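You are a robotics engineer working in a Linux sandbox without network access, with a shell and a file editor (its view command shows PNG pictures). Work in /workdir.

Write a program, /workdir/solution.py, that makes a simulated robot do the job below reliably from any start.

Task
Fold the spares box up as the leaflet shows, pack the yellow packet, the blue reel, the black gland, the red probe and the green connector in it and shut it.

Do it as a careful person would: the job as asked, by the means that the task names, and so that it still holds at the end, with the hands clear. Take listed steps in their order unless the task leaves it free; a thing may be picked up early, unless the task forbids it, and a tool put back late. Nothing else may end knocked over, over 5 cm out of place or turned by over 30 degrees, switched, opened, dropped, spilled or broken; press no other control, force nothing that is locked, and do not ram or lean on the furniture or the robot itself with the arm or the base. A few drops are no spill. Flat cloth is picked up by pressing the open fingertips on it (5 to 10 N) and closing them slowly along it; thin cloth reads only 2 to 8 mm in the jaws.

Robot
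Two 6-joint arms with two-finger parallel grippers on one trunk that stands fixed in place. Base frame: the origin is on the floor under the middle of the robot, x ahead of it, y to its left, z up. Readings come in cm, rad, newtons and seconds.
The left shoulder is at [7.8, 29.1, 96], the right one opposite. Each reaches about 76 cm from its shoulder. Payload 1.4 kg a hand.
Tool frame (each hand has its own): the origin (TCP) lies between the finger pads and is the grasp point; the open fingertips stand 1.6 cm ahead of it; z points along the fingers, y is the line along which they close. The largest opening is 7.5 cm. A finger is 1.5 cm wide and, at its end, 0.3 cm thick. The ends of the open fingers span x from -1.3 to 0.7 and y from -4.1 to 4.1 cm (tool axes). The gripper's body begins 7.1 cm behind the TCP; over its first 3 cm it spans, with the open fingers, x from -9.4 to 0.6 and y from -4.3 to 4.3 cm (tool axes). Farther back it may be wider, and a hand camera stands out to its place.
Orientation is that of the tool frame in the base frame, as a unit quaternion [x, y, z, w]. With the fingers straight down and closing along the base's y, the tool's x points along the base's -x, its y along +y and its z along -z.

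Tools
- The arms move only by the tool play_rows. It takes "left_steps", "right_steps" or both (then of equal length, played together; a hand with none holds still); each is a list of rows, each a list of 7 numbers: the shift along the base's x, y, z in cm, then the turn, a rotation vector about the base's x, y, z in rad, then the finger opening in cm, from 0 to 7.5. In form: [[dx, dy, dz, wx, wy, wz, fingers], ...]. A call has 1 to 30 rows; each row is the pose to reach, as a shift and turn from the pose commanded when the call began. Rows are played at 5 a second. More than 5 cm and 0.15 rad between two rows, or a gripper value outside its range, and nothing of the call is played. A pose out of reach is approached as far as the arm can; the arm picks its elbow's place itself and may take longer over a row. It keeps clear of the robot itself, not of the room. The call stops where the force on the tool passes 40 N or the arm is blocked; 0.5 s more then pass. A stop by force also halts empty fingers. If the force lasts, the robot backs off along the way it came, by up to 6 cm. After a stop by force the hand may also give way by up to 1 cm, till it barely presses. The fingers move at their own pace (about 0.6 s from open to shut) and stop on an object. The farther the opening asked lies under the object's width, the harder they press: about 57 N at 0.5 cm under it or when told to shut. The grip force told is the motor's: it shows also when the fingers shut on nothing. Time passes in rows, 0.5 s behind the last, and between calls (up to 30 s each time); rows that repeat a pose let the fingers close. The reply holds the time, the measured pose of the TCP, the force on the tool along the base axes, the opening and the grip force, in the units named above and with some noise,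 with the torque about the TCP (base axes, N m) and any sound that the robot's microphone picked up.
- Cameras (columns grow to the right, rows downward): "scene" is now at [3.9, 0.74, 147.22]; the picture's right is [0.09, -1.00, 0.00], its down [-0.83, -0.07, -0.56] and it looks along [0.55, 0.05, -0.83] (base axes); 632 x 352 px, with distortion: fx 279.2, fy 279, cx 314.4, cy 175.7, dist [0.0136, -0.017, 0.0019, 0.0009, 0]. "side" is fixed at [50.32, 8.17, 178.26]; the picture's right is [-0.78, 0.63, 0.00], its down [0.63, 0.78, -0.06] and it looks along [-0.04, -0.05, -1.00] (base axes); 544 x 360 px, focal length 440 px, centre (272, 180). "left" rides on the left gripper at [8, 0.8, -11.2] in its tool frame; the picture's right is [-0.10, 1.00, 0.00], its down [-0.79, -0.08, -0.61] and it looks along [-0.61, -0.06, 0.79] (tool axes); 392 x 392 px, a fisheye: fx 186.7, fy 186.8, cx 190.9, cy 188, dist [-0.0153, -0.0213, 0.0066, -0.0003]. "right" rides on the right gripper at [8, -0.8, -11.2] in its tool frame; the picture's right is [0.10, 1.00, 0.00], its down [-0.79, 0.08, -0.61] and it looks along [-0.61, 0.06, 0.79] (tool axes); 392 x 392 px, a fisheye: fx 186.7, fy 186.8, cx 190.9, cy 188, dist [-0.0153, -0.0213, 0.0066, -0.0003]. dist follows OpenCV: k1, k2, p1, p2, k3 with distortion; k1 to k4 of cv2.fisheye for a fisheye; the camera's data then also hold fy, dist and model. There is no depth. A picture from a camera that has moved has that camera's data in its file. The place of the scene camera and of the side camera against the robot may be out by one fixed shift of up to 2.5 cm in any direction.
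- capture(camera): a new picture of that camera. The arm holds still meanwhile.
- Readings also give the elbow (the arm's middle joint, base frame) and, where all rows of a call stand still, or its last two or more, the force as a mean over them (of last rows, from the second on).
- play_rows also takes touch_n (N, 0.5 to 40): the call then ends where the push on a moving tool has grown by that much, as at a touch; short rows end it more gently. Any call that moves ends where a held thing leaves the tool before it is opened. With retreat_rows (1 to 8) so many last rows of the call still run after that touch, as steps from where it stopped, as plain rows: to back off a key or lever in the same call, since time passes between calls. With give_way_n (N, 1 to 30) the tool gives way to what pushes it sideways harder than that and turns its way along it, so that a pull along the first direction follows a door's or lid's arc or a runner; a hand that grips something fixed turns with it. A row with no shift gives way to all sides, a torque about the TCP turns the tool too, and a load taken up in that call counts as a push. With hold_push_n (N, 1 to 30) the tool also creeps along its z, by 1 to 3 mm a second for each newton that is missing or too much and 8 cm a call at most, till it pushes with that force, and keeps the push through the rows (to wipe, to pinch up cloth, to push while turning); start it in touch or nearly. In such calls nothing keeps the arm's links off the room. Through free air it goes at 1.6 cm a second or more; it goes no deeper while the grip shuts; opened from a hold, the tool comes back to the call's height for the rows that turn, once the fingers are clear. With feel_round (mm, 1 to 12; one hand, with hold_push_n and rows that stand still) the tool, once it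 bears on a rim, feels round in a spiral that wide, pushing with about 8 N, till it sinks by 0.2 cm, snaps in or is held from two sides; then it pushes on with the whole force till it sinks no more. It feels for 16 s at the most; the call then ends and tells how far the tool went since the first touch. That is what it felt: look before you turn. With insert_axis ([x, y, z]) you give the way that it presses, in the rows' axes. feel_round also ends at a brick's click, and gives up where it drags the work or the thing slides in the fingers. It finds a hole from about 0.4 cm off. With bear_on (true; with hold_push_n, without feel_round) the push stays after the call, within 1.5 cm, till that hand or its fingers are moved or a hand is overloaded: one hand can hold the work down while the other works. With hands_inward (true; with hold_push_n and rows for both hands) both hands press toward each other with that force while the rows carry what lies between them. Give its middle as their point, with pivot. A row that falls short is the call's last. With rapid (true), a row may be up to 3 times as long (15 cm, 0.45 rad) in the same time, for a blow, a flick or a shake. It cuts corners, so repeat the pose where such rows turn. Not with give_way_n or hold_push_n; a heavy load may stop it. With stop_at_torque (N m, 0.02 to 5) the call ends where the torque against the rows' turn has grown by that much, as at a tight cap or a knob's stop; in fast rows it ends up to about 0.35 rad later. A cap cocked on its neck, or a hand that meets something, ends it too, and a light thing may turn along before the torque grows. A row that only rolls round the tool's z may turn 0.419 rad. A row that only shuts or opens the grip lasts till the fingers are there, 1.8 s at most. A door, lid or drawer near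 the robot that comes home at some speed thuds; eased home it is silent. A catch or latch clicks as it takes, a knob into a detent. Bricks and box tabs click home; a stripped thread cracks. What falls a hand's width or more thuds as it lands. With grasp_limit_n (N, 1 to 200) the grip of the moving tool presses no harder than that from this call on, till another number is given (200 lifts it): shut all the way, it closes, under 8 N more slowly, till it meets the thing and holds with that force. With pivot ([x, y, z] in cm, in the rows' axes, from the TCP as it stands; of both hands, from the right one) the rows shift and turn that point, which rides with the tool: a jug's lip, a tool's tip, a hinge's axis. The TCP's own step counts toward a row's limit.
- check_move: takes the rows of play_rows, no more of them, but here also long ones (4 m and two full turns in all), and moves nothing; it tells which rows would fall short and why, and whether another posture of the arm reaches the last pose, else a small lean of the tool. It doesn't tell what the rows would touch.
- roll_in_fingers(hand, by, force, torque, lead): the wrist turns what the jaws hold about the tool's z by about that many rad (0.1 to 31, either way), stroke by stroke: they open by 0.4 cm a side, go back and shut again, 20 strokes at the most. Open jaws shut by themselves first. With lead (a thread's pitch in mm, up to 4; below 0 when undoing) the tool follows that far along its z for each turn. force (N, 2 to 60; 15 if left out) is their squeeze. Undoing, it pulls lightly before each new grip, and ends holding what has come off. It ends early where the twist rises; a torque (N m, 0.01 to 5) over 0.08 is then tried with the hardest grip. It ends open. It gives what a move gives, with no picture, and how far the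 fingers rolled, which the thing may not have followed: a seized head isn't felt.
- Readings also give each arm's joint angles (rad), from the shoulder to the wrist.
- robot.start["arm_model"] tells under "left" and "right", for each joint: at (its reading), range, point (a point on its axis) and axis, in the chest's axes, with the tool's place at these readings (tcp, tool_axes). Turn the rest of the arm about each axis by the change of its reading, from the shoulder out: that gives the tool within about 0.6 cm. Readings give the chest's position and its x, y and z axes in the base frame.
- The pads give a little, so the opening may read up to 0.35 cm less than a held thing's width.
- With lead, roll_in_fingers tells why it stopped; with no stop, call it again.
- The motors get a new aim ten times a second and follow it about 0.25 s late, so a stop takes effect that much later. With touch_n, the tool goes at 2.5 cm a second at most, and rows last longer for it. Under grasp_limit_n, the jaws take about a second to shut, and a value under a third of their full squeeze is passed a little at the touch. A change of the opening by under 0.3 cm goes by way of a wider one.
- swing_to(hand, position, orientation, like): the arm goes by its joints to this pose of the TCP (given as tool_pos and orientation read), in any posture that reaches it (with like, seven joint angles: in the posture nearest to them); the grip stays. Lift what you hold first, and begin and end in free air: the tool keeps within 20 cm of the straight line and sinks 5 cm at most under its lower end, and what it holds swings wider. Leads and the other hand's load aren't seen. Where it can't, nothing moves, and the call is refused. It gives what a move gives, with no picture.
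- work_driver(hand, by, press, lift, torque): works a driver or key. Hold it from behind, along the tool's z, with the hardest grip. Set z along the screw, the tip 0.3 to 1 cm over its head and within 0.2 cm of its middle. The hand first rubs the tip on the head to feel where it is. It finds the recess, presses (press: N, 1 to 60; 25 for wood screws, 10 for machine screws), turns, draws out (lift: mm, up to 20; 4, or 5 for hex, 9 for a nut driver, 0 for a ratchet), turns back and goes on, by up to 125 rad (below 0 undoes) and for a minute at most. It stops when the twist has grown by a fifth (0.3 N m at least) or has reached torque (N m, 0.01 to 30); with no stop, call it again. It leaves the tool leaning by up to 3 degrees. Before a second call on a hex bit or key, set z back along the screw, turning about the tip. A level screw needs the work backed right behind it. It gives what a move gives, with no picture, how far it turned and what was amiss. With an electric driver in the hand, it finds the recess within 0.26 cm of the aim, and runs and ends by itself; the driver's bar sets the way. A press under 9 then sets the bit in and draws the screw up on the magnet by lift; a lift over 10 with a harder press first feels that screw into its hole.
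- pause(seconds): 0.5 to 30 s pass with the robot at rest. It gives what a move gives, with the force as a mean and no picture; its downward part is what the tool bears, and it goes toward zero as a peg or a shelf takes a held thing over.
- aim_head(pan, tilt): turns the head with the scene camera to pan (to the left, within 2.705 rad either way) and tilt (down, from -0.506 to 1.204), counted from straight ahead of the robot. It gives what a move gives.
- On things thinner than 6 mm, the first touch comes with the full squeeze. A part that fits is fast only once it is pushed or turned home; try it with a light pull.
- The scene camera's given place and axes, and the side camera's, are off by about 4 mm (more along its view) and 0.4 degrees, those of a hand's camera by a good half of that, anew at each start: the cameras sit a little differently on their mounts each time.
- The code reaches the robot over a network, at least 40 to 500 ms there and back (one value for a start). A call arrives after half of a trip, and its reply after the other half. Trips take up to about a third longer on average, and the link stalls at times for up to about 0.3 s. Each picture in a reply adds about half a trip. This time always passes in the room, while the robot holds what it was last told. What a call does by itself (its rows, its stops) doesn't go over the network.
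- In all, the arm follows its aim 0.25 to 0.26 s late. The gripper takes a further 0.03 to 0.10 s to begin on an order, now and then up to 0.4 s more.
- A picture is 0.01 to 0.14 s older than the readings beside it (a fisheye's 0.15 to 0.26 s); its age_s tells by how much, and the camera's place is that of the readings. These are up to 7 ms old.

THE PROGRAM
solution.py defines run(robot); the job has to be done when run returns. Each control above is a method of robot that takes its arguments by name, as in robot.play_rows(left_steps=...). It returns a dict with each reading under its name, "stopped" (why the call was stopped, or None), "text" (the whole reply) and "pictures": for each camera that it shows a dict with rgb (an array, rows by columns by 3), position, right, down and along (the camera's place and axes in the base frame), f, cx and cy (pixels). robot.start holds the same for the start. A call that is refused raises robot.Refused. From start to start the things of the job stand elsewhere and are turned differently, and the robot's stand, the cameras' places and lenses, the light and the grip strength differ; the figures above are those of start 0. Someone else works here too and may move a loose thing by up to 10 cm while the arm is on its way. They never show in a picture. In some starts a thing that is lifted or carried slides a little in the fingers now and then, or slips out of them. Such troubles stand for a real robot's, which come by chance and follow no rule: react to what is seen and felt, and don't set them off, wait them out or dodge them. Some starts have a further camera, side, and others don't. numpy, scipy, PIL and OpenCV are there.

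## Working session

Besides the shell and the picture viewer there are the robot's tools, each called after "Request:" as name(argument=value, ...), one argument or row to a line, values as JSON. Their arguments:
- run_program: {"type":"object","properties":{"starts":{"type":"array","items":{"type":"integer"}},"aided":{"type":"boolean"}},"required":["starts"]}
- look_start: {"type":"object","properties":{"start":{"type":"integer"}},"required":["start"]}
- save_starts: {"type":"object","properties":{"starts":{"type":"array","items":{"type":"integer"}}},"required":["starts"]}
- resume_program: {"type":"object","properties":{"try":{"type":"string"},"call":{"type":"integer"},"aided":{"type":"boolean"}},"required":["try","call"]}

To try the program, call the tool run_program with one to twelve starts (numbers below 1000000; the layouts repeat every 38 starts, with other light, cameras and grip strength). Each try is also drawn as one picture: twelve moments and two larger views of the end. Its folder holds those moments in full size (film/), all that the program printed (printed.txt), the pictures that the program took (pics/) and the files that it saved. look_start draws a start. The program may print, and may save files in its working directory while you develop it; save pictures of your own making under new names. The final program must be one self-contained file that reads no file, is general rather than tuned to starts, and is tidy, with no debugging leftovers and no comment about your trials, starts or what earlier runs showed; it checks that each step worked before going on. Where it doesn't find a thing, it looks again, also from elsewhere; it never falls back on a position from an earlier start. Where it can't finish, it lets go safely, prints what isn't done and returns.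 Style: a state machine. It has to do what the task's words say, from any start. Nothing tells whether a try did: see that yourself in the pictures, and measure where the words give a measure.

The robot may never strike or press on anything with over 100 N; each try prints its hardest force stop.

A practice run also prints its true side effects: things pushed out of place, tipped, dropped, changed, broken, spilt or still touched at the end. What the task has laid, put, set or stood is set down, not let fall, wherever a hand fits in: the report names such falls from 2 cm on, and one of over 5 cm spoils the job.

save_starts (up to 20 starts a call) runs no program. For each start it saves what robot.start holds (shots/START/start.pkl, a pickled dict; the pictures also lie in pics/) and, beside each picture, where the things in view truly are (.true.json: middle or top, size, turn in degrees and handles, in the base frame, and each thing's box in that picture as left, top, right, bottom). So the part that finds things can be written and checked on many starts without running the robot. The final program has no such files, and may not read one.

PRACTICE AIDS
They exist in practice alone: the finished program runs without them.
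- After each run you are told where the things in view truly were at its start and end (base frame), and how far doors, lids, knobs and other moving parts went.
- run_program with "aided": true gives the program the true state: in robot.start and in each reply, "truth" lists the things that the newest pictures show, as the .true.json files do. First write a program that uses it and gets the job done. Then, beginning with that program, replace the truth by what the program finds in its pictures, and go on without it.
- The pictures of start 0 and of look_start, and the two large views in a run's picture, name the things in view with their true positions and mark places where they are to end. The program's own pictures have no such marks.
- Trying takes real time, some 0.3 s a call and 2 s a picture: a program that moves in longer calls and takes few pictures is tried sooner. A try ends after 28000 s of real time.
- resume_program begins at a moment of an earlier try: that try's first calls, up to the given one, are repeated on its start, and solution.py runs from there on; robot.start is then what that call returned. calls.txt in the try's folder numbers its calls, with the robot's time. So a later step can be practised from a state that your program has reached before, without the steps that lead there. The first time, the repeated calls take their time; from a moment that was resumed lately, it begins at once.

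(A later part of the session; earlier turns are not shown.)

```bash
cd /workdir; cat p/1_geo.py p/2_arm.py
```

```text
"""Folds the spares box as its leaflet shows, packs five parts in it and shuts it.

Lengths are in cm, forces in N and angles in degrees (joints and rotation vectors in rad).
The box frame has its origin under the middle of the base, X toward the right side and Y toward the lid.
"""
import re
from collections import Counter
from contextlib import contextmanager, suppress
from dataclasses import dataclass, field, replace
from enum import Enum
from functools import cached_property, partial
from itertools import product

import cv2
import numpy as np
from scipy.spatial import cKDTree
from scipy.spatial.distance import cdist
from scipy.spatial.transform import Rotation

TABLE = 72.0
CARD = 0.28


class Stopped(Exception):
    """A move was cut short: the hands have to back off and the step be judged anew."""


class Stuck(Exception):
    """A step cannot be done."""


# ------------------------------------------------------------------ geometry

X, Y, Z = np.eye(3)


def vec(*values):
    return np.array(values, float)


def norm(v):
    return np.linalg.norm(v, axis=-1)


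def unit(v):
    return v / (norm(v)[..., None] + 1e-12)


def sind(angle):
    return np.sin(np.radians(angle))


def cosd(angle):
    return np.cos(np.radians(angle))


def bearing(v):
    return np.degrees(np.arctan2(v[1], v[0]))


def wrap(angle):
    return (angle + 180) % 360 - 180


def rotation(vector):
    return cv2.Rodrigues(np.array(vector, float))[0]


def turn(axis, angle):
    return rotation(unit(axis) * np.radians(angle))


def rotvec(R):
    return Rotation.from_matrix(R).as_rotvec()


def pose(R=None, position=(0, 0, 0)):
    T = np.eye(4)
    T[:3, 3] = position
    if R is not None:
        T[:3, :3] = R
    return T


def table_pose(x, y, yaw):
    return pose(turn(Z, yaw), (x, y, TABLE))


def inverse(T):
    return pose(T[:3, :3].T, -T[:3, :3].T @ T[:3, 3])


def apply(T, points):
    return np.asarray(points, float) @ T[:3, :3].T + T[:3, 3]


def nudge(change):
    """The pose change made of a shift and a rotation vector."""
    return pose(rotation(change[3:6]), change[:3])


def difference(A, B):
    """The shift and the rotation vector from pose A to pose B."""
    return np.r_[B[:3, 3] - A[:3, 3], rotvec(B[:3, :3] @ A[:3, :3].T)]


def blend(A, B, share):
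    change = difference(A, B) * share
    return pose(rotation(change[3:]) @ A[:3, :3], A[:3, 3] + change[:3])


def tool_axes(along, closing):
    """The orientation with the fingers pointing along one direction and closing along the other."""
    z = unit(along)
    y = unit(closing - z * (closing @ z))
    return np.array([np.cross(y, z), y, z]).T


def facing(azimuth, tilt=0, lean=0):
    """Fingers down, camera behind them as seen along the azimuth; tilt lifts them forward, lean sideways."""
    return turn(Z, azimuth) @ turn(Y, -tilt) @ turn(X, lean) @ np.diag([-1.0, 1.0, -1.0])


# ------------------------------------------------------------------ arms

JOINT_LOW = vec(-2.583, -1.536, 0.035, -1.536, 0.035, -2.059)
JOINT_HIGH = vec(1.2, 2.059, 3.054, 1.536, 3.107, 2.059)
SERVO_STIFFNESS = vec(80, 80, 80, 10, 10, 10)                    # N m per rad
JOINT_FLEX = np.radians([0.15, 0.04, 0.06, 0.48, 0.48, 0.48])    # rad per N m, unseen by the motors
WIDE = 7.5
TIP = vec(0.15, 0, 1.58)


def lattice(xs, ys, zs):
    return np.array(list(product(xs, ys, zs)), float)


# The hand above its fingers, as centres of small balls in the tool frame.
HAND = np.vstack([lattice((-8.4, -6.4, -4.4, -2.4, -0.4), (-3.5, -1.2, 1.2, 3.5), (-8, -10)),
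                  lattice((-6.4, -2.4), (-2, 2), (-12, -14.5, -17, -19.5)),
                  lattice((7.5, 9), (-1, 1), (-11, -13)), lattice((0, 2.5, 5), (0,), (-14,)),
                  lattice((-5, -7), (0,), (-5.5,))])
HAND_AND_FINGERS = np.vstack([HAND, lattice((-0.3,), (0,), (1, -1, -3, -5)), lattice((-2.5,), (0,), (-2.5, -5))])


def finger_section(back):
    """The corners of the shut fingers that far behind their tips, from TIP."""
    half = np.interp(back, (0, 1.58, 3.58, 7.1), (0.3, 0.7, 1.3, 2.3))
    slant = np.interp(back, (0, 1.58, 4.1, 5.8, 7.1), (-0.4, -2, -4, -6, -9.5))
    return lattice((0.7, slant), (half, -half), (TIP[2] - back,)) - TIP


FINGERS = np.vstack([finger_section(back) for back in np.arange(0, 7.1, 0.2)])


@dataclass
class Way:
    """A waypoint: the true tool pose, the opening and the force to exert at a point of the tool."""
    pose: np.ndarray
    gap: float = None
    push: np.ndarray = field(default_factory=lambda: np.zeros(3))
    at: np.ndarray = field(default_factory=TIP.copy)

    @classmethod
    def to(cls, point, R, gap=None, push=(0, 0, 0), at=TIP):
        return cls(pose(R, point - R @ at), gap, np.array(push, float), at)

    def moved(self, shift, gap=None):
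        """The same waypoint, shifted and without force."""
        return Way(pose(None, shift) @ self.pose, self.gap if gap is None else gap, at=self.at)

    @property
    def point(self):
        return apply(self.pose, self.at)


class Chain:
    """The kinematics of one arm as its motors see it."""

    def __init__(self, model, side):
        moving = [0, 1, 3, 4, 5, 6]
        chest = pose(None, (0, 0, 96))
        u, _, vt = np.linalg.svd(np.array(model['tool_axes']).T)
        self.side = side
        self.shoulder = vec(6, 30 * side, 96)
        self.zero = np.array(model['at'])[moving]
        self.points = apply(chest, np.array(model['point'])[moving])
        self.axes = unit(np.array(model['axis'])[moving])
        self.tool = chest @ pose(u @ vt, model['tcp'])

    def forward(self, q):
        """The tool pose and each joint's place and axis."""
        T, points, axes = np.eye(4), [], []
        for point, axis, angle in zip(self.points, self.axes, q - self.zero):
            points.append(apply(T, point))
            axes.append(T[:3, :3] @ axis)
            R = rotation(axis * angle)
            T = T @ pose(R, point - R @ point)
        return T @ self.tool, np.array(points), np.array(axes)

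    def backward(self, T):
        """The joint angles for tool poses, how much reach is left over, and where the wrist's two big joints are."""
        x, y, z, p = (T[..., :3, k] for k in range(4))
        wrist = p - 16.63 * z - 4.4 * x - self.shoulder
        azimuth = np.arctan2(wrist[..., 1], wrist[..., 0])
        c, s = np.cos(azimuth), np.sin(azimuth)
        pitch = np.arctan2(-z[..., 2], z[..., 0] * c + z[..., 1] * s)
        pitch = np.where(pitch < -np.pi / 2, pitch + 2 * np.pi, pitch)
        out = np.hypot(wrist[..., 0], wrist[..., 1]) - 2 - 7.4 * np.cos(pitch)
        up = wrist[..., 2] + 7.4 * np.sin(pitch)
        upper, fore, span = 26.4, 25.22, np.hypot(out, up)
        bend = np.arccos(np.clip((span ** 2 - upper ** 2 - fore ** 2) / (2 * upper * fore), -1, 1))
        shoulder = np.pi / 2 - np.arctan2(up, out) - np.arctan2(fore * np.sin(bend), upper + fore * np.cos(bend))
        elbow = bend + 0.2402
        yaw = np.arcsin(np.clip(z[..., 1] * c - z[..., 0] * s, -1, 1))
        normal = np.stack([np.sin(pitch) * c, np.sin(pitch) * s, np.cos(pitch)], -1)
        roll = np.arctan2((y * normal).sum(-1), -(x * normal).sum(-1))
        q = np.stack([-self.side * azimuth, shoulder, elbow, pitch + np.pi / 2 - shoulder - elbow,
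                      np.pi / 2 + self.side * yaw, -self.side * roll], -1)
        from_trunk = np.hypot(np.maximum(0, (out + 2) * c - 9), np.maximum(0, up + 8)) - 4.5
        reach = np.min([upper + fore - span, from_trunk, 15 * np.minimum(q - JOINT_LOW, JOINT_HIGH - q).min(-1)], 0)
        return q, reach, self.shoulder + np.vstack([wrist, np.stack([(out + 2) * c, (out + 2) * s, up], -1)])

    def torques(self, q, loads):
        """The joint torques in N m from loads given as (link, point, force)."""
        _, points, axes = self.forward(q)
        return sum((axes * np.cross(point - points, force)).sum(1) * (np.arange(6) <= link)
                   for link, point, force in loads) / 100

    def flex(self, q, push, at):
        """How far the links bend under their weight and under a push of the tool."""
        T, points, _ = self.forward(q)
        return JOINT_FLEX * self.torques(q, [(1, points[1:3].mean(0), -14.7 * Z), (2, points[2:4].mean(0), -9.8 * Z),
                                             (3, points[4], -7.8 * Z), (5, apply(T, (-3, 0, -10)), -8.8 * Z),
                                             (5, apply(T, at), -push)])

    def displaced(self, T, q, change):
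        return self.forward(q + change)[0] @ inverse(self.forward(q)[0]) @ T


class Arm:
    """One arm, moved in true poses: its calibration, its give and its friction are made up for here."""

    # The likely size of its errors: six joint offsets, the camera's mount, the shoulder's place and tilt.
    ERRORS = np.r_[np.radians([1, 1, 1, 2.5, 2.5, 2.5]), 0.3, 0.3, 0.4, np.radians([0.3] * 3), [1.5] * 3,
                   np.radians([1, 1])]

    def __init__(self, rig, name, side):
        self.rig, self.name, self.side = rig, name, side
        self.chain = Chain(rig.readings['arm_model'][name], side)
        self.set_errors(np.zeros(len(self.ERRORS)))
        self.trim = np.zeros(6)
        self.command, self.opening = self.reading(), min(WIDE, self.gap)
        self.adrift = True      # the commanded pose is only roughly known
        self.other = None
        self.pressing = None    # the waypoint at which it holds the box down
        self.load = None        # while it carries a part: the waypoint at which it took it

    def set_errors(self, errors):
        shoulder = pose(None, self.chain.shoulder)
        self.offsets, self.mount = errors[:6], nudge(errors[6:12])
        self.base = shoulder @ nudge(np.r_[errors[12:], 0]) @ inverse(shoulder)

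    def read(self, what):
        return self.rig.readings[f'{self.name}_{what}']

    @property
    def gap(self):
        return self.read('finger_gap')

    def reading(self):
        return pose(Rotation.from_quat(self.read('orientation')).as_matrix(), self.read('tool_pos'))

    def pose(self, push=np.zeros(3), reading=None):
        """Where the tool truly is."""
        T = self.reading() if reading is None else reading
        q = self.chain.backward(T)[0]
        return self.base @ self.chain.displaced(T, q, self.offsets + self.chain.flex(q, push, TIP))

    def hides(self, eye, point):
        """Whether the hand is in the way from the eye to the point."""
        fingers = [lattice((0,), (side * (self.gap / 2 + 0.3),), (1, -0.5, -2, -3.5, -5)) for side in (1, -1)]
        rays = apply(self.pose(), np.vstack([HAND, *fingers])) - eye
        sight = unit(point - eye)
        return ((rays @ sight > 8) & (norm(np.cross(rays, sight)) < 1.5)).any()

    def joints(self, T):
        return self.chain.backward(inverse(self.base) @ T)[0]

    def aim(self, way):
        """The pose to command so that the tool comes to the waypoint and pushes as asked."""
        T, q = inverse(self.base) @ way.pose, self.joints(way.pose)
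        load = self.chain.torques(q, [(5, apply(T, way.at), way.push)])
        change = self.trim - self.offsets - self.chain.flex(q, way.push, way.at) + load / SERVO_STIFFNESS
        return self.chain.displaced(T, q, change)

    def margin(self, ways, obstacles=np.zeros((0, 3))):
        """The least room left by reach, joint ranges, the robot's body, the things around and the other arm."""
        poses = np.array([way.pose for way in ways])
        _, reach, wrist = self.chain.backward(inverse(self.base) @ poses)
        if reach.min() < -1:
            return reach.min()
        pushing = self.chain.backward(np.array([self.aim(way) for way in ways]))[1]
        hand, whole = (np.vstack([apply(T, points) for T in poses]) for points in (HAND, HAND_AND_FINGERS))
        other = self.other.pose()
        other_hand, other_wrist = apply(other, HAND_AND_FINGERS), self.other.chain.backward(other)[2]
        return min(reach.min(), pushing.min(), self.rig.clearance(hand).min() - 1.5,
                   self.rig.clearance(wrist).min() - 5.5, cdist(whole, other_hand).min() - 2.5,
                   cdist(wrist, other_hand).min() - 6.5, cdist(whole, other_wrist).min() - 6.5,
                   cdist(hand, obstacles).min(initial=99) - 1.8, cdist(wrist, obstacles).min(initial=99) - 6)

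    def choose(self, plan, options, enough=1.5, **around):
        """The first option whose waypoints leave enough room, or else the one that leaves most."""
        self.trim = np.zeros(6)
        best, most = None, -np.inf
        for option in options:
            margin = self.margin(plan(*option), **around)
            if margin > most:
                best, most = option, margin
            if most >= enough:
                break
        return best, most

    def plan(self, plan, options, enough=1.5):
        return plan(*self.choose(plan, options, enough)[0])

    def go(self, *ways, **options):
        return self.rig.move({self: ways}, **options)

    def grip(self, gap, **options):
        """Moves only the fingers."""
        return self.rig.move({self: [Way(None, gap)]}, **options)

    def settle(self, way, limit=0.04):
        """Goes to a waypoint and trims away what friction and unforeseen forces leave, by up to that many rad."""
        self.go(way, hold=1)
        for _ in range(4):
            T = self.pose(way.push)
            if norm(apply(T, way.at) - way.point) < 0.15 and norm(difference(T, way.pose)[3:]) < 0.02:
                break
            self.trim = np.clip(self.trim + 0.8 * (self.joints(way.pose) - self.joints(T)), -limit, limit)
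            self.go(way, hold=1)

    def press(self, way):
        """Sets the fingertips down at the waypoint and leaves them pushing."""
        self.travel(way.moved(8 * Z))
        self.settle(way.moved(0.8 * Z))
        self.go(way.moved(-0.5 * Z), way, step=0.4, hold=1, grasp_limit_n=200)
        self.pressing = way

    def rise(self, gap=None, shift=(0, 0, 0)):
        self.trim, self.pressing = np.zeros(6), None
        way = Way(self.pose())
        self.go(way.moved(0.8 * Z, gap), way.moved(4 * Z - 4 * way.pose[:3, 2] + shift))

    def resync(self):
        """Makes the commanded pose known again; for free air."""
        self.command = T = self.reading()
        try:
            self.rig.take(self.rig.robot.swing_to(
                hand=self.name, position=T[:3, 3].tolist(), like=self.read('joint angles'),
                orientation=Rotation.from_matrix(T[:3, :3]).as_quat().tolist()))
            self.adrift = False
        except self.rig.robot.Refused:
            pass

    def aloft(self, T, height):
        """The pose lifted to the height, tilted as far as it takes to stay in reach, and drawn back from the shelf."""
        position = T[:3, 3] + Z * max(0, height - apply(T, TIP)[2])
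        axis = np.cross(position - self.chain.shoulder, Z)
        poses = np.array([pose(turn(axis, angle) @ T[:3, :3], position) for angle in range(0, 42, 3)])
        _, reach, wrist = self.chain.backward(inverse(self.base) @ poses)
        best = np.argmax(np.minimum(np.minimum(reach, 1.2), self.rig.clearance(wrist).reshape(2, -1).min(0) - 5))
        points = np.vstack([apply(poses[best], HAND), wrist[best::len(poses)] + (4, 4, 0)])[:, :2]
        return pose(None, (X + Y) * min(0, (self.rig.shelf - points).max(1).min() - 2)) @ poses[best]

    def route(self, way, height):
        """Waypoints up, across by the joints and down to the goal."""
        self.trim = np.zeros(6)
        start, end = self.aloft(self.pose(), height), self.aloft(way.pose, height)
        first, last = self.joints(start), self.joints(end)
        shares = np.linspace(0, 1, int(np.abs(last - first).max() / 0.18) + 2)[1:-1]
        between = [self.aloft(self.base @ self.chain.forward(first + (last - first) * share)[0], height)
                   for share in shares]
        return [Way(T) for T in (start, *between)] + [Way(end, way.gap), way]

    def travel(self, way, height=None):
        return self.rig.travel({self: way}, height)


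class Rig:
    """The robot: its readings, its two arms and its cameras."""

    def __init__(self, robot):
        self.robot, self.readings = robot, dict(robot.start)
        self.arms = self.left, self.right = Arm(self, 'left', 1), Arm(self, 'right', -1)
        self.left.other, self.right.other = self.right, self.left
        self.head = np.eye(4)
        self.headroom = TABLE + 12      # fingertips at this height pass over all that is on the table
        self.horizon = [0], [np.inf]    # for each y, the x at which the leaflet stands
        self.shelf = vec(999, 999)      # the near corner of what stands beside the table
        self.clicks = 0

    def clearance(self, points):
        """How far these points keep from the robot's body, the table, the leaflet and the shelf."""
        x, y, z = points.T
        return np.min([np.maximum(x - 16, z - 89.5), z - TABLE, np.interp(y, *self.horizon) + 0.2 * (z - TABLE) + 1.5 - x,
                       (self.shelf - points[:, :2]).max(1)], 0)

    def take(self, reply):
        self.readings.update(reply)
        self.clicks += reply.get('heard', '').count('click')
        return reply

    def pause(self, seconds):
        self.take(self.robot.pause(seconds=seconds))

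    def view(self, arm=None):
        """A new picture from a hand's camera, or else from the head's."""
        camera = arm.name if arm else 'scene'
        view = View(self.take(self.robot.capture(camera=camera))['pictures'][camera], arm)
        view.pose = self.camera_pose(view)
        return view

    def camera_pose(self, view):
        if view.arm is None:
            return view.nominal @ self.head
        return view.arm.pose(reading=view.reading) @ view.arm.mount @ inverse(view.reading) @ view.nominal

    def travel(self, goals, height=None):
        routes = {}
        for arm, way in goals.items():
            routes[arm] = arm.route(way, height or self.headroom)
            if arm.adrift:
                arm.go(routes[arm][0], hold=1)
                arm.resync()
        return self.move(routes, step=4)

    @staticmethod
    def rows(paths, step, ramp):
        """Cuts paths into rows short enough to be played: the waypoint's number and each arm's pose and opening."""
        rows, now = [], {arm: (arm.command, arm.opening) for arm in paths}
        for number in range(max(len(path) for path in paths.values())):
            goal, count = {}, 1
            for arm, path in paths.items():
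                way, (T, gap) = path[min(number, len(path) - 1)], now[arm]
                goal[arm] = (T if way.pose is None else arm.aim(way), gap if way.gap is None else way.gap)
                change = difference(T, goal[arm][0])
                count = max(count, norm(change[:3]) / step, norm(change[3:]) / 0.135,
                            ramp * abs(goal[arm][1] - gap) / 0.9)
            for share in np.linspace(0, 1, int(np.ceil(count)) + 1)[1:]:
                row = {}
                for arm in paths:
                    gap = now[arm][1] + (goal[arm][1] - now[arm][1]) * (share if ramp else 1)
                    last = rows[-1][1][arm][1] if rows else arm.opening
                    # A very small change of the opening would go by way of a wider one.
                    row[arm] = (blend(now[arm][0], goal[arm][0], share), last if abs(gap - last) < 0.33 else gap)
                rows.append((number, row))
            now = goal
        return rows

    def move(self, paths, step=3.0, hold=0, ramp=False, **options):
        """Plays the arms' paths together. Returns the number of the waypoint at which a held thing
        left the fingers, or None; raises Stopped when a hand ran into something."""
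        rows = self.rows(paths, step, ramp)
        rows += rows[-1:] * hold
        for start in range(0, len(rows), 30):
            part = rows[start:start + 30]
            steps = {f'{arm.name}_steps': [[*difference(arm.command, row[arm][0]).tolist(),
                                            float(np.clip(row[arm][1], 0, WIDE))] for _, row in part] for arm in paths}
            reply = self.take(self.robot.play_rows(**steps, **options))
            for arm in paths:
                arm.command, arm.opening = part[-1][1][arm]
                arm.adrift |= any('reach' in key for key in reply)
            if reply['stopped']:
                found = re.search(r'row (\d+)', reply['stopped'])
                number, row = part[min(int(found.group(1)), len(part)) - 1 if found else -1]
                for arm in self.arms:
                    arm.command, arm.adrift = arm.reading(), True
                    arm.opening = row[arm][1] if arm in row else arm.opening
                if 'left the tool' not in reply['stopped']:
                    raise Stopped(reply['stopped'])
                for arm in self.arms:
                    if arm.pressing and arm not in paths:
                        arm.go(arm.pressing, step=1)
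                return number
        return None
```

```bash
cd /workdir; cat p/3_box.py p/6_bench.py
```

```text
# ------------------------------------------------------------------ the box

@dataclass(frozen=True)
class Panel:
    """A part of the blank as it lies flat: the middle of its hinge, the way it extends and its outline."""
    name: str
    parent: str
    hinge: tuple
    out: tuple
    length: float
    outline: tuple


def panels():
    def across(name, parent, start, length, *half):
        outline = half + tuple((-x, y) for x, y in reversed(half))
        return Panel(name, parent, (0, start, CARD / 2), (0, np.sign(start), 0), length, outline)

    def beside(name, parent, hinge, out, length, *outline):
        return Panel(f'{side} {name}', parent, (sx * hinge[0], hinge[1], CARD / 2), (sx * out[0], out[1], 0), length,
                     tuple((sx * x, y) for x, y in outline))

    yield across('base', None, -7.15, 0, (9.15, -7.15), (9.15, 7.15))
    yield across('front wall', 'base', -7.15, 5.13, (9.2, -12.28), (9.2, -7.15))
    yield across('wall top', 'front wall', -12.28, 5.57, (8.85, -12.93), (8.85, -12.28))
    yield across('inner wall', 'wall top', -12.93, 4.92, (3.3, -17.85), (3.6, -18.15), (6.6, -18.15), (6.9, -17.85),
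                 (8.55, -17.85), (8.85, -12.93))
    yield across('back wall', 'base', 7.15, 5.12, (9.2, 7.15), (9.2, 12.27))
    yield across('lid', 'back wall', 12.27, 13.3, (8.68, 12.27), (8.68, 25.57))
    yield across('flap', 'lid', 25.57, 4.33, (8.15, 25.57), (7, 29.9))
    for side, sx in (('left', -1), ('right', 1)):
        yield beside('side', 'base', (9.15, 0), (1, 0), 5.1, (9.15, -6.83), (14.25, -6.83), (14.25, 6.83), (9.15, 6.83))
        for end, sy in (('front', -1), ('back', 1)):
            yield beside(f'{end} ear', f'{side} side', (11.8, 6.83 * sy), (0, sy), 5.92, (9.6, 6.83 * sy),
                         (14.05, 6.83 * sy), (14.05, 10.95 * sy), (13.1, 12.75 * sy), (9.6, 12.75 * sy))
        yield beside('wing', 'lid', (8.68, 20.5), (1, 0), 4.27, (8.68, 13.15), (9.7, 13.35), (10.5, 13.9), (11.5, 15.1),
                     (12.95, 17.7), (12.95, 23.3), (8.68, 24.85))


PANELS = {panel.name: panel for panel in panels()}
HINGES = list(PANELS)[1:]


@dataclass
class Edges:
    """Points on the panels' outlines, each with the directions along the edge, out of the panel and off its face."""
    panel: np.ndarray
    point: np.ndarray
    along: np.ndarray
    outward: np.ndarray
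    normal: np.ndarray
    cut: np.ndarray     # a free edge, not a hinge

    def __getitem__(self, which):
        return Edges(*(values[which] for values in vars(self).values()))


def flat_edges(spacing):
    rows = []
    for number, panel in enumerate(PANELS.values()):
        corners = np.array([(x, y, CARD / 2) for x, y in panel.outline])
        sense = np.sign(np.cross(corners, np.roll(corners, -1, 0))[:, 2].sum())
        for start, end in zip(corners, np.roll(corners, -1, 0)):
            count, along = int(norm(end - start) / spacing), unit(end - start)
            outward = sense * np.cross(along, Z)
            for share in (np.arange(count) + 0.5) / max(count, 1):
                point = start + (end - start) * share
                beyond = tuple(point[:2] + 0.1 * outward[:2])
                cut = all(cv2.pointPolygonTest(np.float32(other.outline), beyond, False) < 0 for other in PANELS.values())
                rows.append((number, point, along, outward, Z, cut))
    return Edges(*map(np.array, zip(*rows)))


EDGES, FEW_EDGES = flat_edges(0.55), flat_edges(0.8)


def millimetres(points):
    """The cells of SHAPES that points of the flat blank fall in."""
    return np.clip((np.asarray(points)[..., :2] + (15.55, 21.05)) * 10, 0, (309, 519)).astype(np.int32)


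SHAPES = np.array([cv2.fillPoly(np.zeros((520, 310), np.uint8), [millimetres(panel.outline)], 1)
                   for panel in PANELS.values()])
FACE_PANELS, *FACE_CELLS = np.nonzero(SHAPES[:, ::12, ::12])
FACE_POINTS = np.c_[1.2 * np.transpose(FACE_CELLS[::-1]) - (15.5, 21), np.zeros(len(FACE_PANELS))]


class Box:
    """Where the box stands and how far each hinge is folded."""

    def __init__(self, T, angles=None):
        self.pose = T
        self.angles = dict.fromkeys(HINGES, 0.0) | (angles or {})
        self.panel_poses = self.unfold()

    def changed(self, T=None, angles=None):
        return Box(self.pose if T is None else T, self.angles | (angles or {}))

    def unfold(self):
        poses = {'base': self.pose}
        for name in HINGES:
            panel = PANELS[name]
            R = rotation(vec(panel.out[1], -panel.out[0], 0) * np.radians(self.angles[name]))
            poses[name] = poses[panel.parent] @ pose(R, panel.hinge - R @ panel.hinge)
        return np.array(list(poses.values()))

    def place(self, edges):
        """The flat blank's edges where they are now."""
        T = self.panel_poses[edges.panel]
        point, along, outward, normal = (np.einsum('nij,nj->ni', T[:, :3, :3], v)
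                                         for v in (edges.point, edges.along, edges.outward, edges.normal))
        return Edges(edges.panel, point + T[:, :3, 3], along, outward, normal, edges.cut)

    def surface(self):
        """Points all over the panels."""
        T = self.panel_poses[np.r_[FACE_PANELS, FEW_EDGES.panel]]
        return np.einsum('nij,nj->ni', T[:, :3, :3], np.vstack([FACE_POINTS, FEW_EDGES.point])) + T[:, :3, 3]

    def hides(self, edges, eye):
        """Which of these placed edges lie behind another panel."""
        R, origin = self.panel_poses[:, :3, :3], self.panel_poses[:, None, :3] @ (0, 0, CARD / 2, 1)
        eyes, points = (eye - origin) @ R, (edges.point - origin) @ R
        share = points[..., 2] / (points[..., 2] - eyes[..., 2] + 1e-9)
        panel, edge = np.nonzero((share > 0.004) & (share < 1) & (np.arange(len(R))[:, None] != edges.panel))
        x, y = millimetres(points[panel, edge] + (eyes[panel, 0] - points[panel, edge]) * share[panel, edge, None]).T
        return np.bincount(edge, SHAPES[panel, y, x], len(edges.point)) > 0

    def way(self, point, R, gap=None, push=(0, 0, 0), at=TIP):
        """A waypoint given in the box frame."""
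        axes = self.pose[:3, :3]
        return Way.to(apply(self.pose, point), axes @ R, gap, axes @ push, at)


# ------------------------------------------------------------------ the bench

CAMERA = vec(8, 0, -11.2)           # a hand's camera in the tool frame
SIGHT = unit(vec(-0.14, 0, 1))      # the middle of what it sees past the fingers


def looking(eye, target, azimuth):
    """The waypoint that has the hand's camera at the eye and the target in sight."""
    R, sight = facing(azimuth), unit(target - eye)
    R = turn(np.cross(R @ SIGHT, sight), np.degrees(np.arccos(R @ SIGHT @ sight))) @ R
    return Way.to(eye, R, WIDE, at=CAMERA)


class Bench:
    """What is known of the table, the box and the parts, and the looking that finds it out."""

    # For the left arm, and mirrored for the right: where its camera is put for calibration and which way it faces.
    STATIONS = ((28, 20, 104, -20), (34, 32, 100, -75), (26, 2, 103, 0), (44, 26, 102, -110), (30, 0, 101, 25),
                (39, 12, 103, -60), (22, 26, 98, -45), (40, 14, 106, 40), (28, -2, 101, -30), (40, 22, 101, -10),
                (34, 10, 98, -95), (24, 12, 96, 20))
    # Likewise for a search: where the camera is put, which spot it looks at and which way it faces.
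    LOOKOUTS = (((33, 18, 104), (48, 26), 0), ((42, 22, 104), (62, 6), -35), ((36, 22, 102), (28, 0), -90),
                ((30, 36, 102), (34, 44), 30))

    def __init__(self, rig):
        self.rig = rig
        self.box = None
        self.hoped = {}     # the angles that the hinges being worked on should come to
        self.places = {}    # each part's pose on the table, with X along its length
        self.room = self.front_edge = self.left_edge = self.leaflet = None

    @property
    def sense(self):
        """1 if the box has its lid to the robot's right and its right side toward the robot, else -1."""
        return -np.sign(self.box.pose[0, 0])

    def overview(self):
        """A picture from the head with the arms out of the way."""
        self.rig.travel({arm: Way.to(vec(26, 44 * arm.side, 102), facing(20 * arm.side, 10)) for arm in self.rig.arms})
        return self.rig.view()

    def find_blank(self):
        for pan in (0, 0.4, -0.4):
            self.rig.take(self.rig.robot.aim_head(pan=pan, tilt=1.0))
            view = self.overview()
            box, share = fit_box([view], search_box(view, Box(table_pose(45, 0, 0)), np.arange(0, 360, 4)))
            if share > 0.5:
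                self.box = box
                self.map_table(view)
                return view
        raise Stuck('the flat box is not to be seen')

    def map_table(self, view):
        """Finds the table's edges, the leaflet's foot and how much room there is round each spot, parts aside."""
        pixels, (x, y, _) = view.project(PLAN), np.moveaxis(PLAN, 2, 0)
        blank = cv2.dilate(sample(box_mask(view, self.box), pixels), np.ones((5, 5))) > 127
        bare = cv2.morphologyEx(sample(np.uint8(view.table) * 255, pixels), cv2.MORPH_OPEN, np.ones((3, 3))) > 127
        free = cv2.morphologyEx(np.uint8(bare | blank), cv2.MORPH_CLOSE, np.ones((3, 3)))
        labels = cv2.connectedComponents(free, connectivity=4)[1]
        free = labels == np.bincount(labels[blank]).argmax()
        ahead = np.abs(y[0]) < 32
        self.front_edge = np.percentile(np.where(free, x, 99).min(0)[ahead], 60)
        self.left_edge = np.median(np.where(free, y, -99).max(1)[np.abs(x[:, 0] - self.front_edge - 20) < 15])
        self.rig.shelf = vec(self.front_edge + 24, self.left_edge + 1)
        far = np.where(free & ahead, x, 0).max(0)
        far = np.where((far > 50) & (y[0] < self.left_edge - 3), far, 99)
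        self.rig.horizon = y[0], -cv2.dilate(-far, np.ones((7, 1))).ravel()
        self.leaflet = np.percentile(far[np.abs(y[0]) < 22], 20)
        for place in self.places.values():
            free |= norm(PLAN - place[:3, 3]) < 5
        free &= (x >= self.front_edge) & (y <= self.left_edge)
        self.room = cv2.distanceTransform(np.uint8(np.pad(free, 1)), cv2.DIST_L2, 5)[1:-1, 1:-1] * PLAN_CELL

    def calibrate(self, overview):
        """Tells whether the arms and cameras could be calibrated on the flat blank."""
        rig, calibration = self.rig, Calibration(self.rig, self.box)
        middle = apply(self.box.pose, (0, 6, 0))
        shift = np.clip(middle - (44, -2, TABLE), (-2, -12, 0), (4, 4, 0))
        calibration.add_view(overview)
        for arm in rig.arms:
            for number, (x, y, z, azimuth) in enumerate(self.STATIONS):
                ways = (looking(vec(x, y * arm.side, z) + share * shift, middle, azimuth * arm.side) for share in (1, 0))
                if way := next((way for way in ways if arm.margin([way]) > 0.7), None):
                    arm.travel(way)
                    arm.go(way, hold=1)
                    if calibration.add_view(rig.view(arm)) and number < 3:
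                        calibration.solve()
            calibration.add_view(self.overview())
        if not calibration.finish():
            return False
        for arm in rig.arms:
            def plan(y, tilt):
                point = apply(calibration.box.pose, (0, y, CARD))
                return [Way.to(point, facing(bearing(point - arm.chain.shoulder), tilt), 0, -14 * Z)]

            way, = arm.plan(plan, product(vec(-4, -14, 8, 20) * arm.side * self.sense, (10, 25, 40)), 2)
            arm.press(way)
            calibration.add_touch(arm, way.push)
            arm.rise()
            self.overview()
        calibration.solve(2)
        self.box = calibration.box
        return True

    def watch(self, height=92, aside=26):
        """Pictures of the box from the head and from both its ends."""
        middle = apply(self.box.pose, (0, 4, 0))
        x, y = np.clip(middle[0] - 6, 30, 38), np.clip(middle[1], -10, 10)
        self.rig.travel({arm: arm.plan(lambda back: [Way.to(vec(x - back, y + aside * arm.side, height),
                                                            facing(-80 * arm.side, 35))], product((0, 3, 6, 9)))[0]
                         for arm in self.rig.arms})
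        return [self.rig.view(arm) for arm in (None, *self.rig.arms)]

    def look(self):
        """Measures anew where the box stands and how far the hinges that were worked on are folded."""
        for stand, doubted in (((), {}), ((98, 30), self.box.angles)):
            box, share = measure(self.watch(*stand), self.box, doubted | self.hoped)
            if share > 0.45:
                self.box, self.hoped = box, {}
                return
        raise Stuck('the box no longer stands as it should')

    @contextmanager
    def working(self, hoped):
        """Wraps a piece of work on the box, which is measured afterwards."""
        self.hoped = hoped
        yield
        self.look()

    def spot(self, view, part, around, within):
        """What looks most like the part near a point: how much so, less for a long way off, and its pose."""
        x, y, _ = np.moveaxis(FINE_PLAN, 2, 0)
        allowed = (norm(FINE_PLAN - around) < within) & (x > self.front_edge - 4) & (y < self.left_edge + 2)
        found = [(overlap - 0.003 * norm(place[:3, 3] - around), place) for overlap, place in sightings(view, part, allowed)
                 if not any(arm.hides(view.pose[:3, 3], place[:3, 3] + Z) for arm in self.rig.arms)]
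        worth, place = max(found, key=lambda sighting: sighting[0], default=(0, np.eye(4)))
        return worth, pose(None, CARD * Z * (norm(self.box.surface() - place[:3, 3]).min() < 1)) @ place

    def search_views(self):
        yield self.overview()
        for (eye, target, azimuth), arm in product(self.LOOKOUTS, self.rig.arms):
            way = looking(vec(*eye) * (1, arm.side, 1), vec(*target, TABLE) * (1, arm.side, 1), azimuth * arm.side)
            if arm.margin([way]) > 1:
                arm.travel(way)
                arm.go(way, hold=1)
                yield self.rig.view(arm)
                self.overview()

    def find_parts(self, parts):
        """Looks for these parts from the head and, as long as one is in doubt, from elsewhere."""
        best = dict.fromkeys(parts, (0, None))
        for view in self.search_views():
            for part in parts:
                sighting = self.spot(view, part, self.places.get(part, self.box.pose)[:3, 3], 70)
                best[part] = max(best[part], sighting, key=lambda sighting: sighting[0])
            if all(worth > 0.6 for worth, _ in best.values()):
                break
        for part, (worth, place) in best.items():
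            if worth < 0.35:
                raise Stuck(f'the {part.name} is not to be seen')
            self.places[part] = place

    def locate(self, part, arm):
        """Looks with a hand's camera for a part near where it should lie, and tells whether it is there."""
        expected = self.places[part]
        worth, place = self.spot(self.rig.view(arm), part, expected[:3, 3], 13)
        if worth > 0.35:
            twist = bearing(expected[:, 0]) - bearing(place[:, 0])
            self.places[part] = place @ pose(turn(Z, twist if part.round else 180 * round(twist / 180)))
        return worth > 0.35
```

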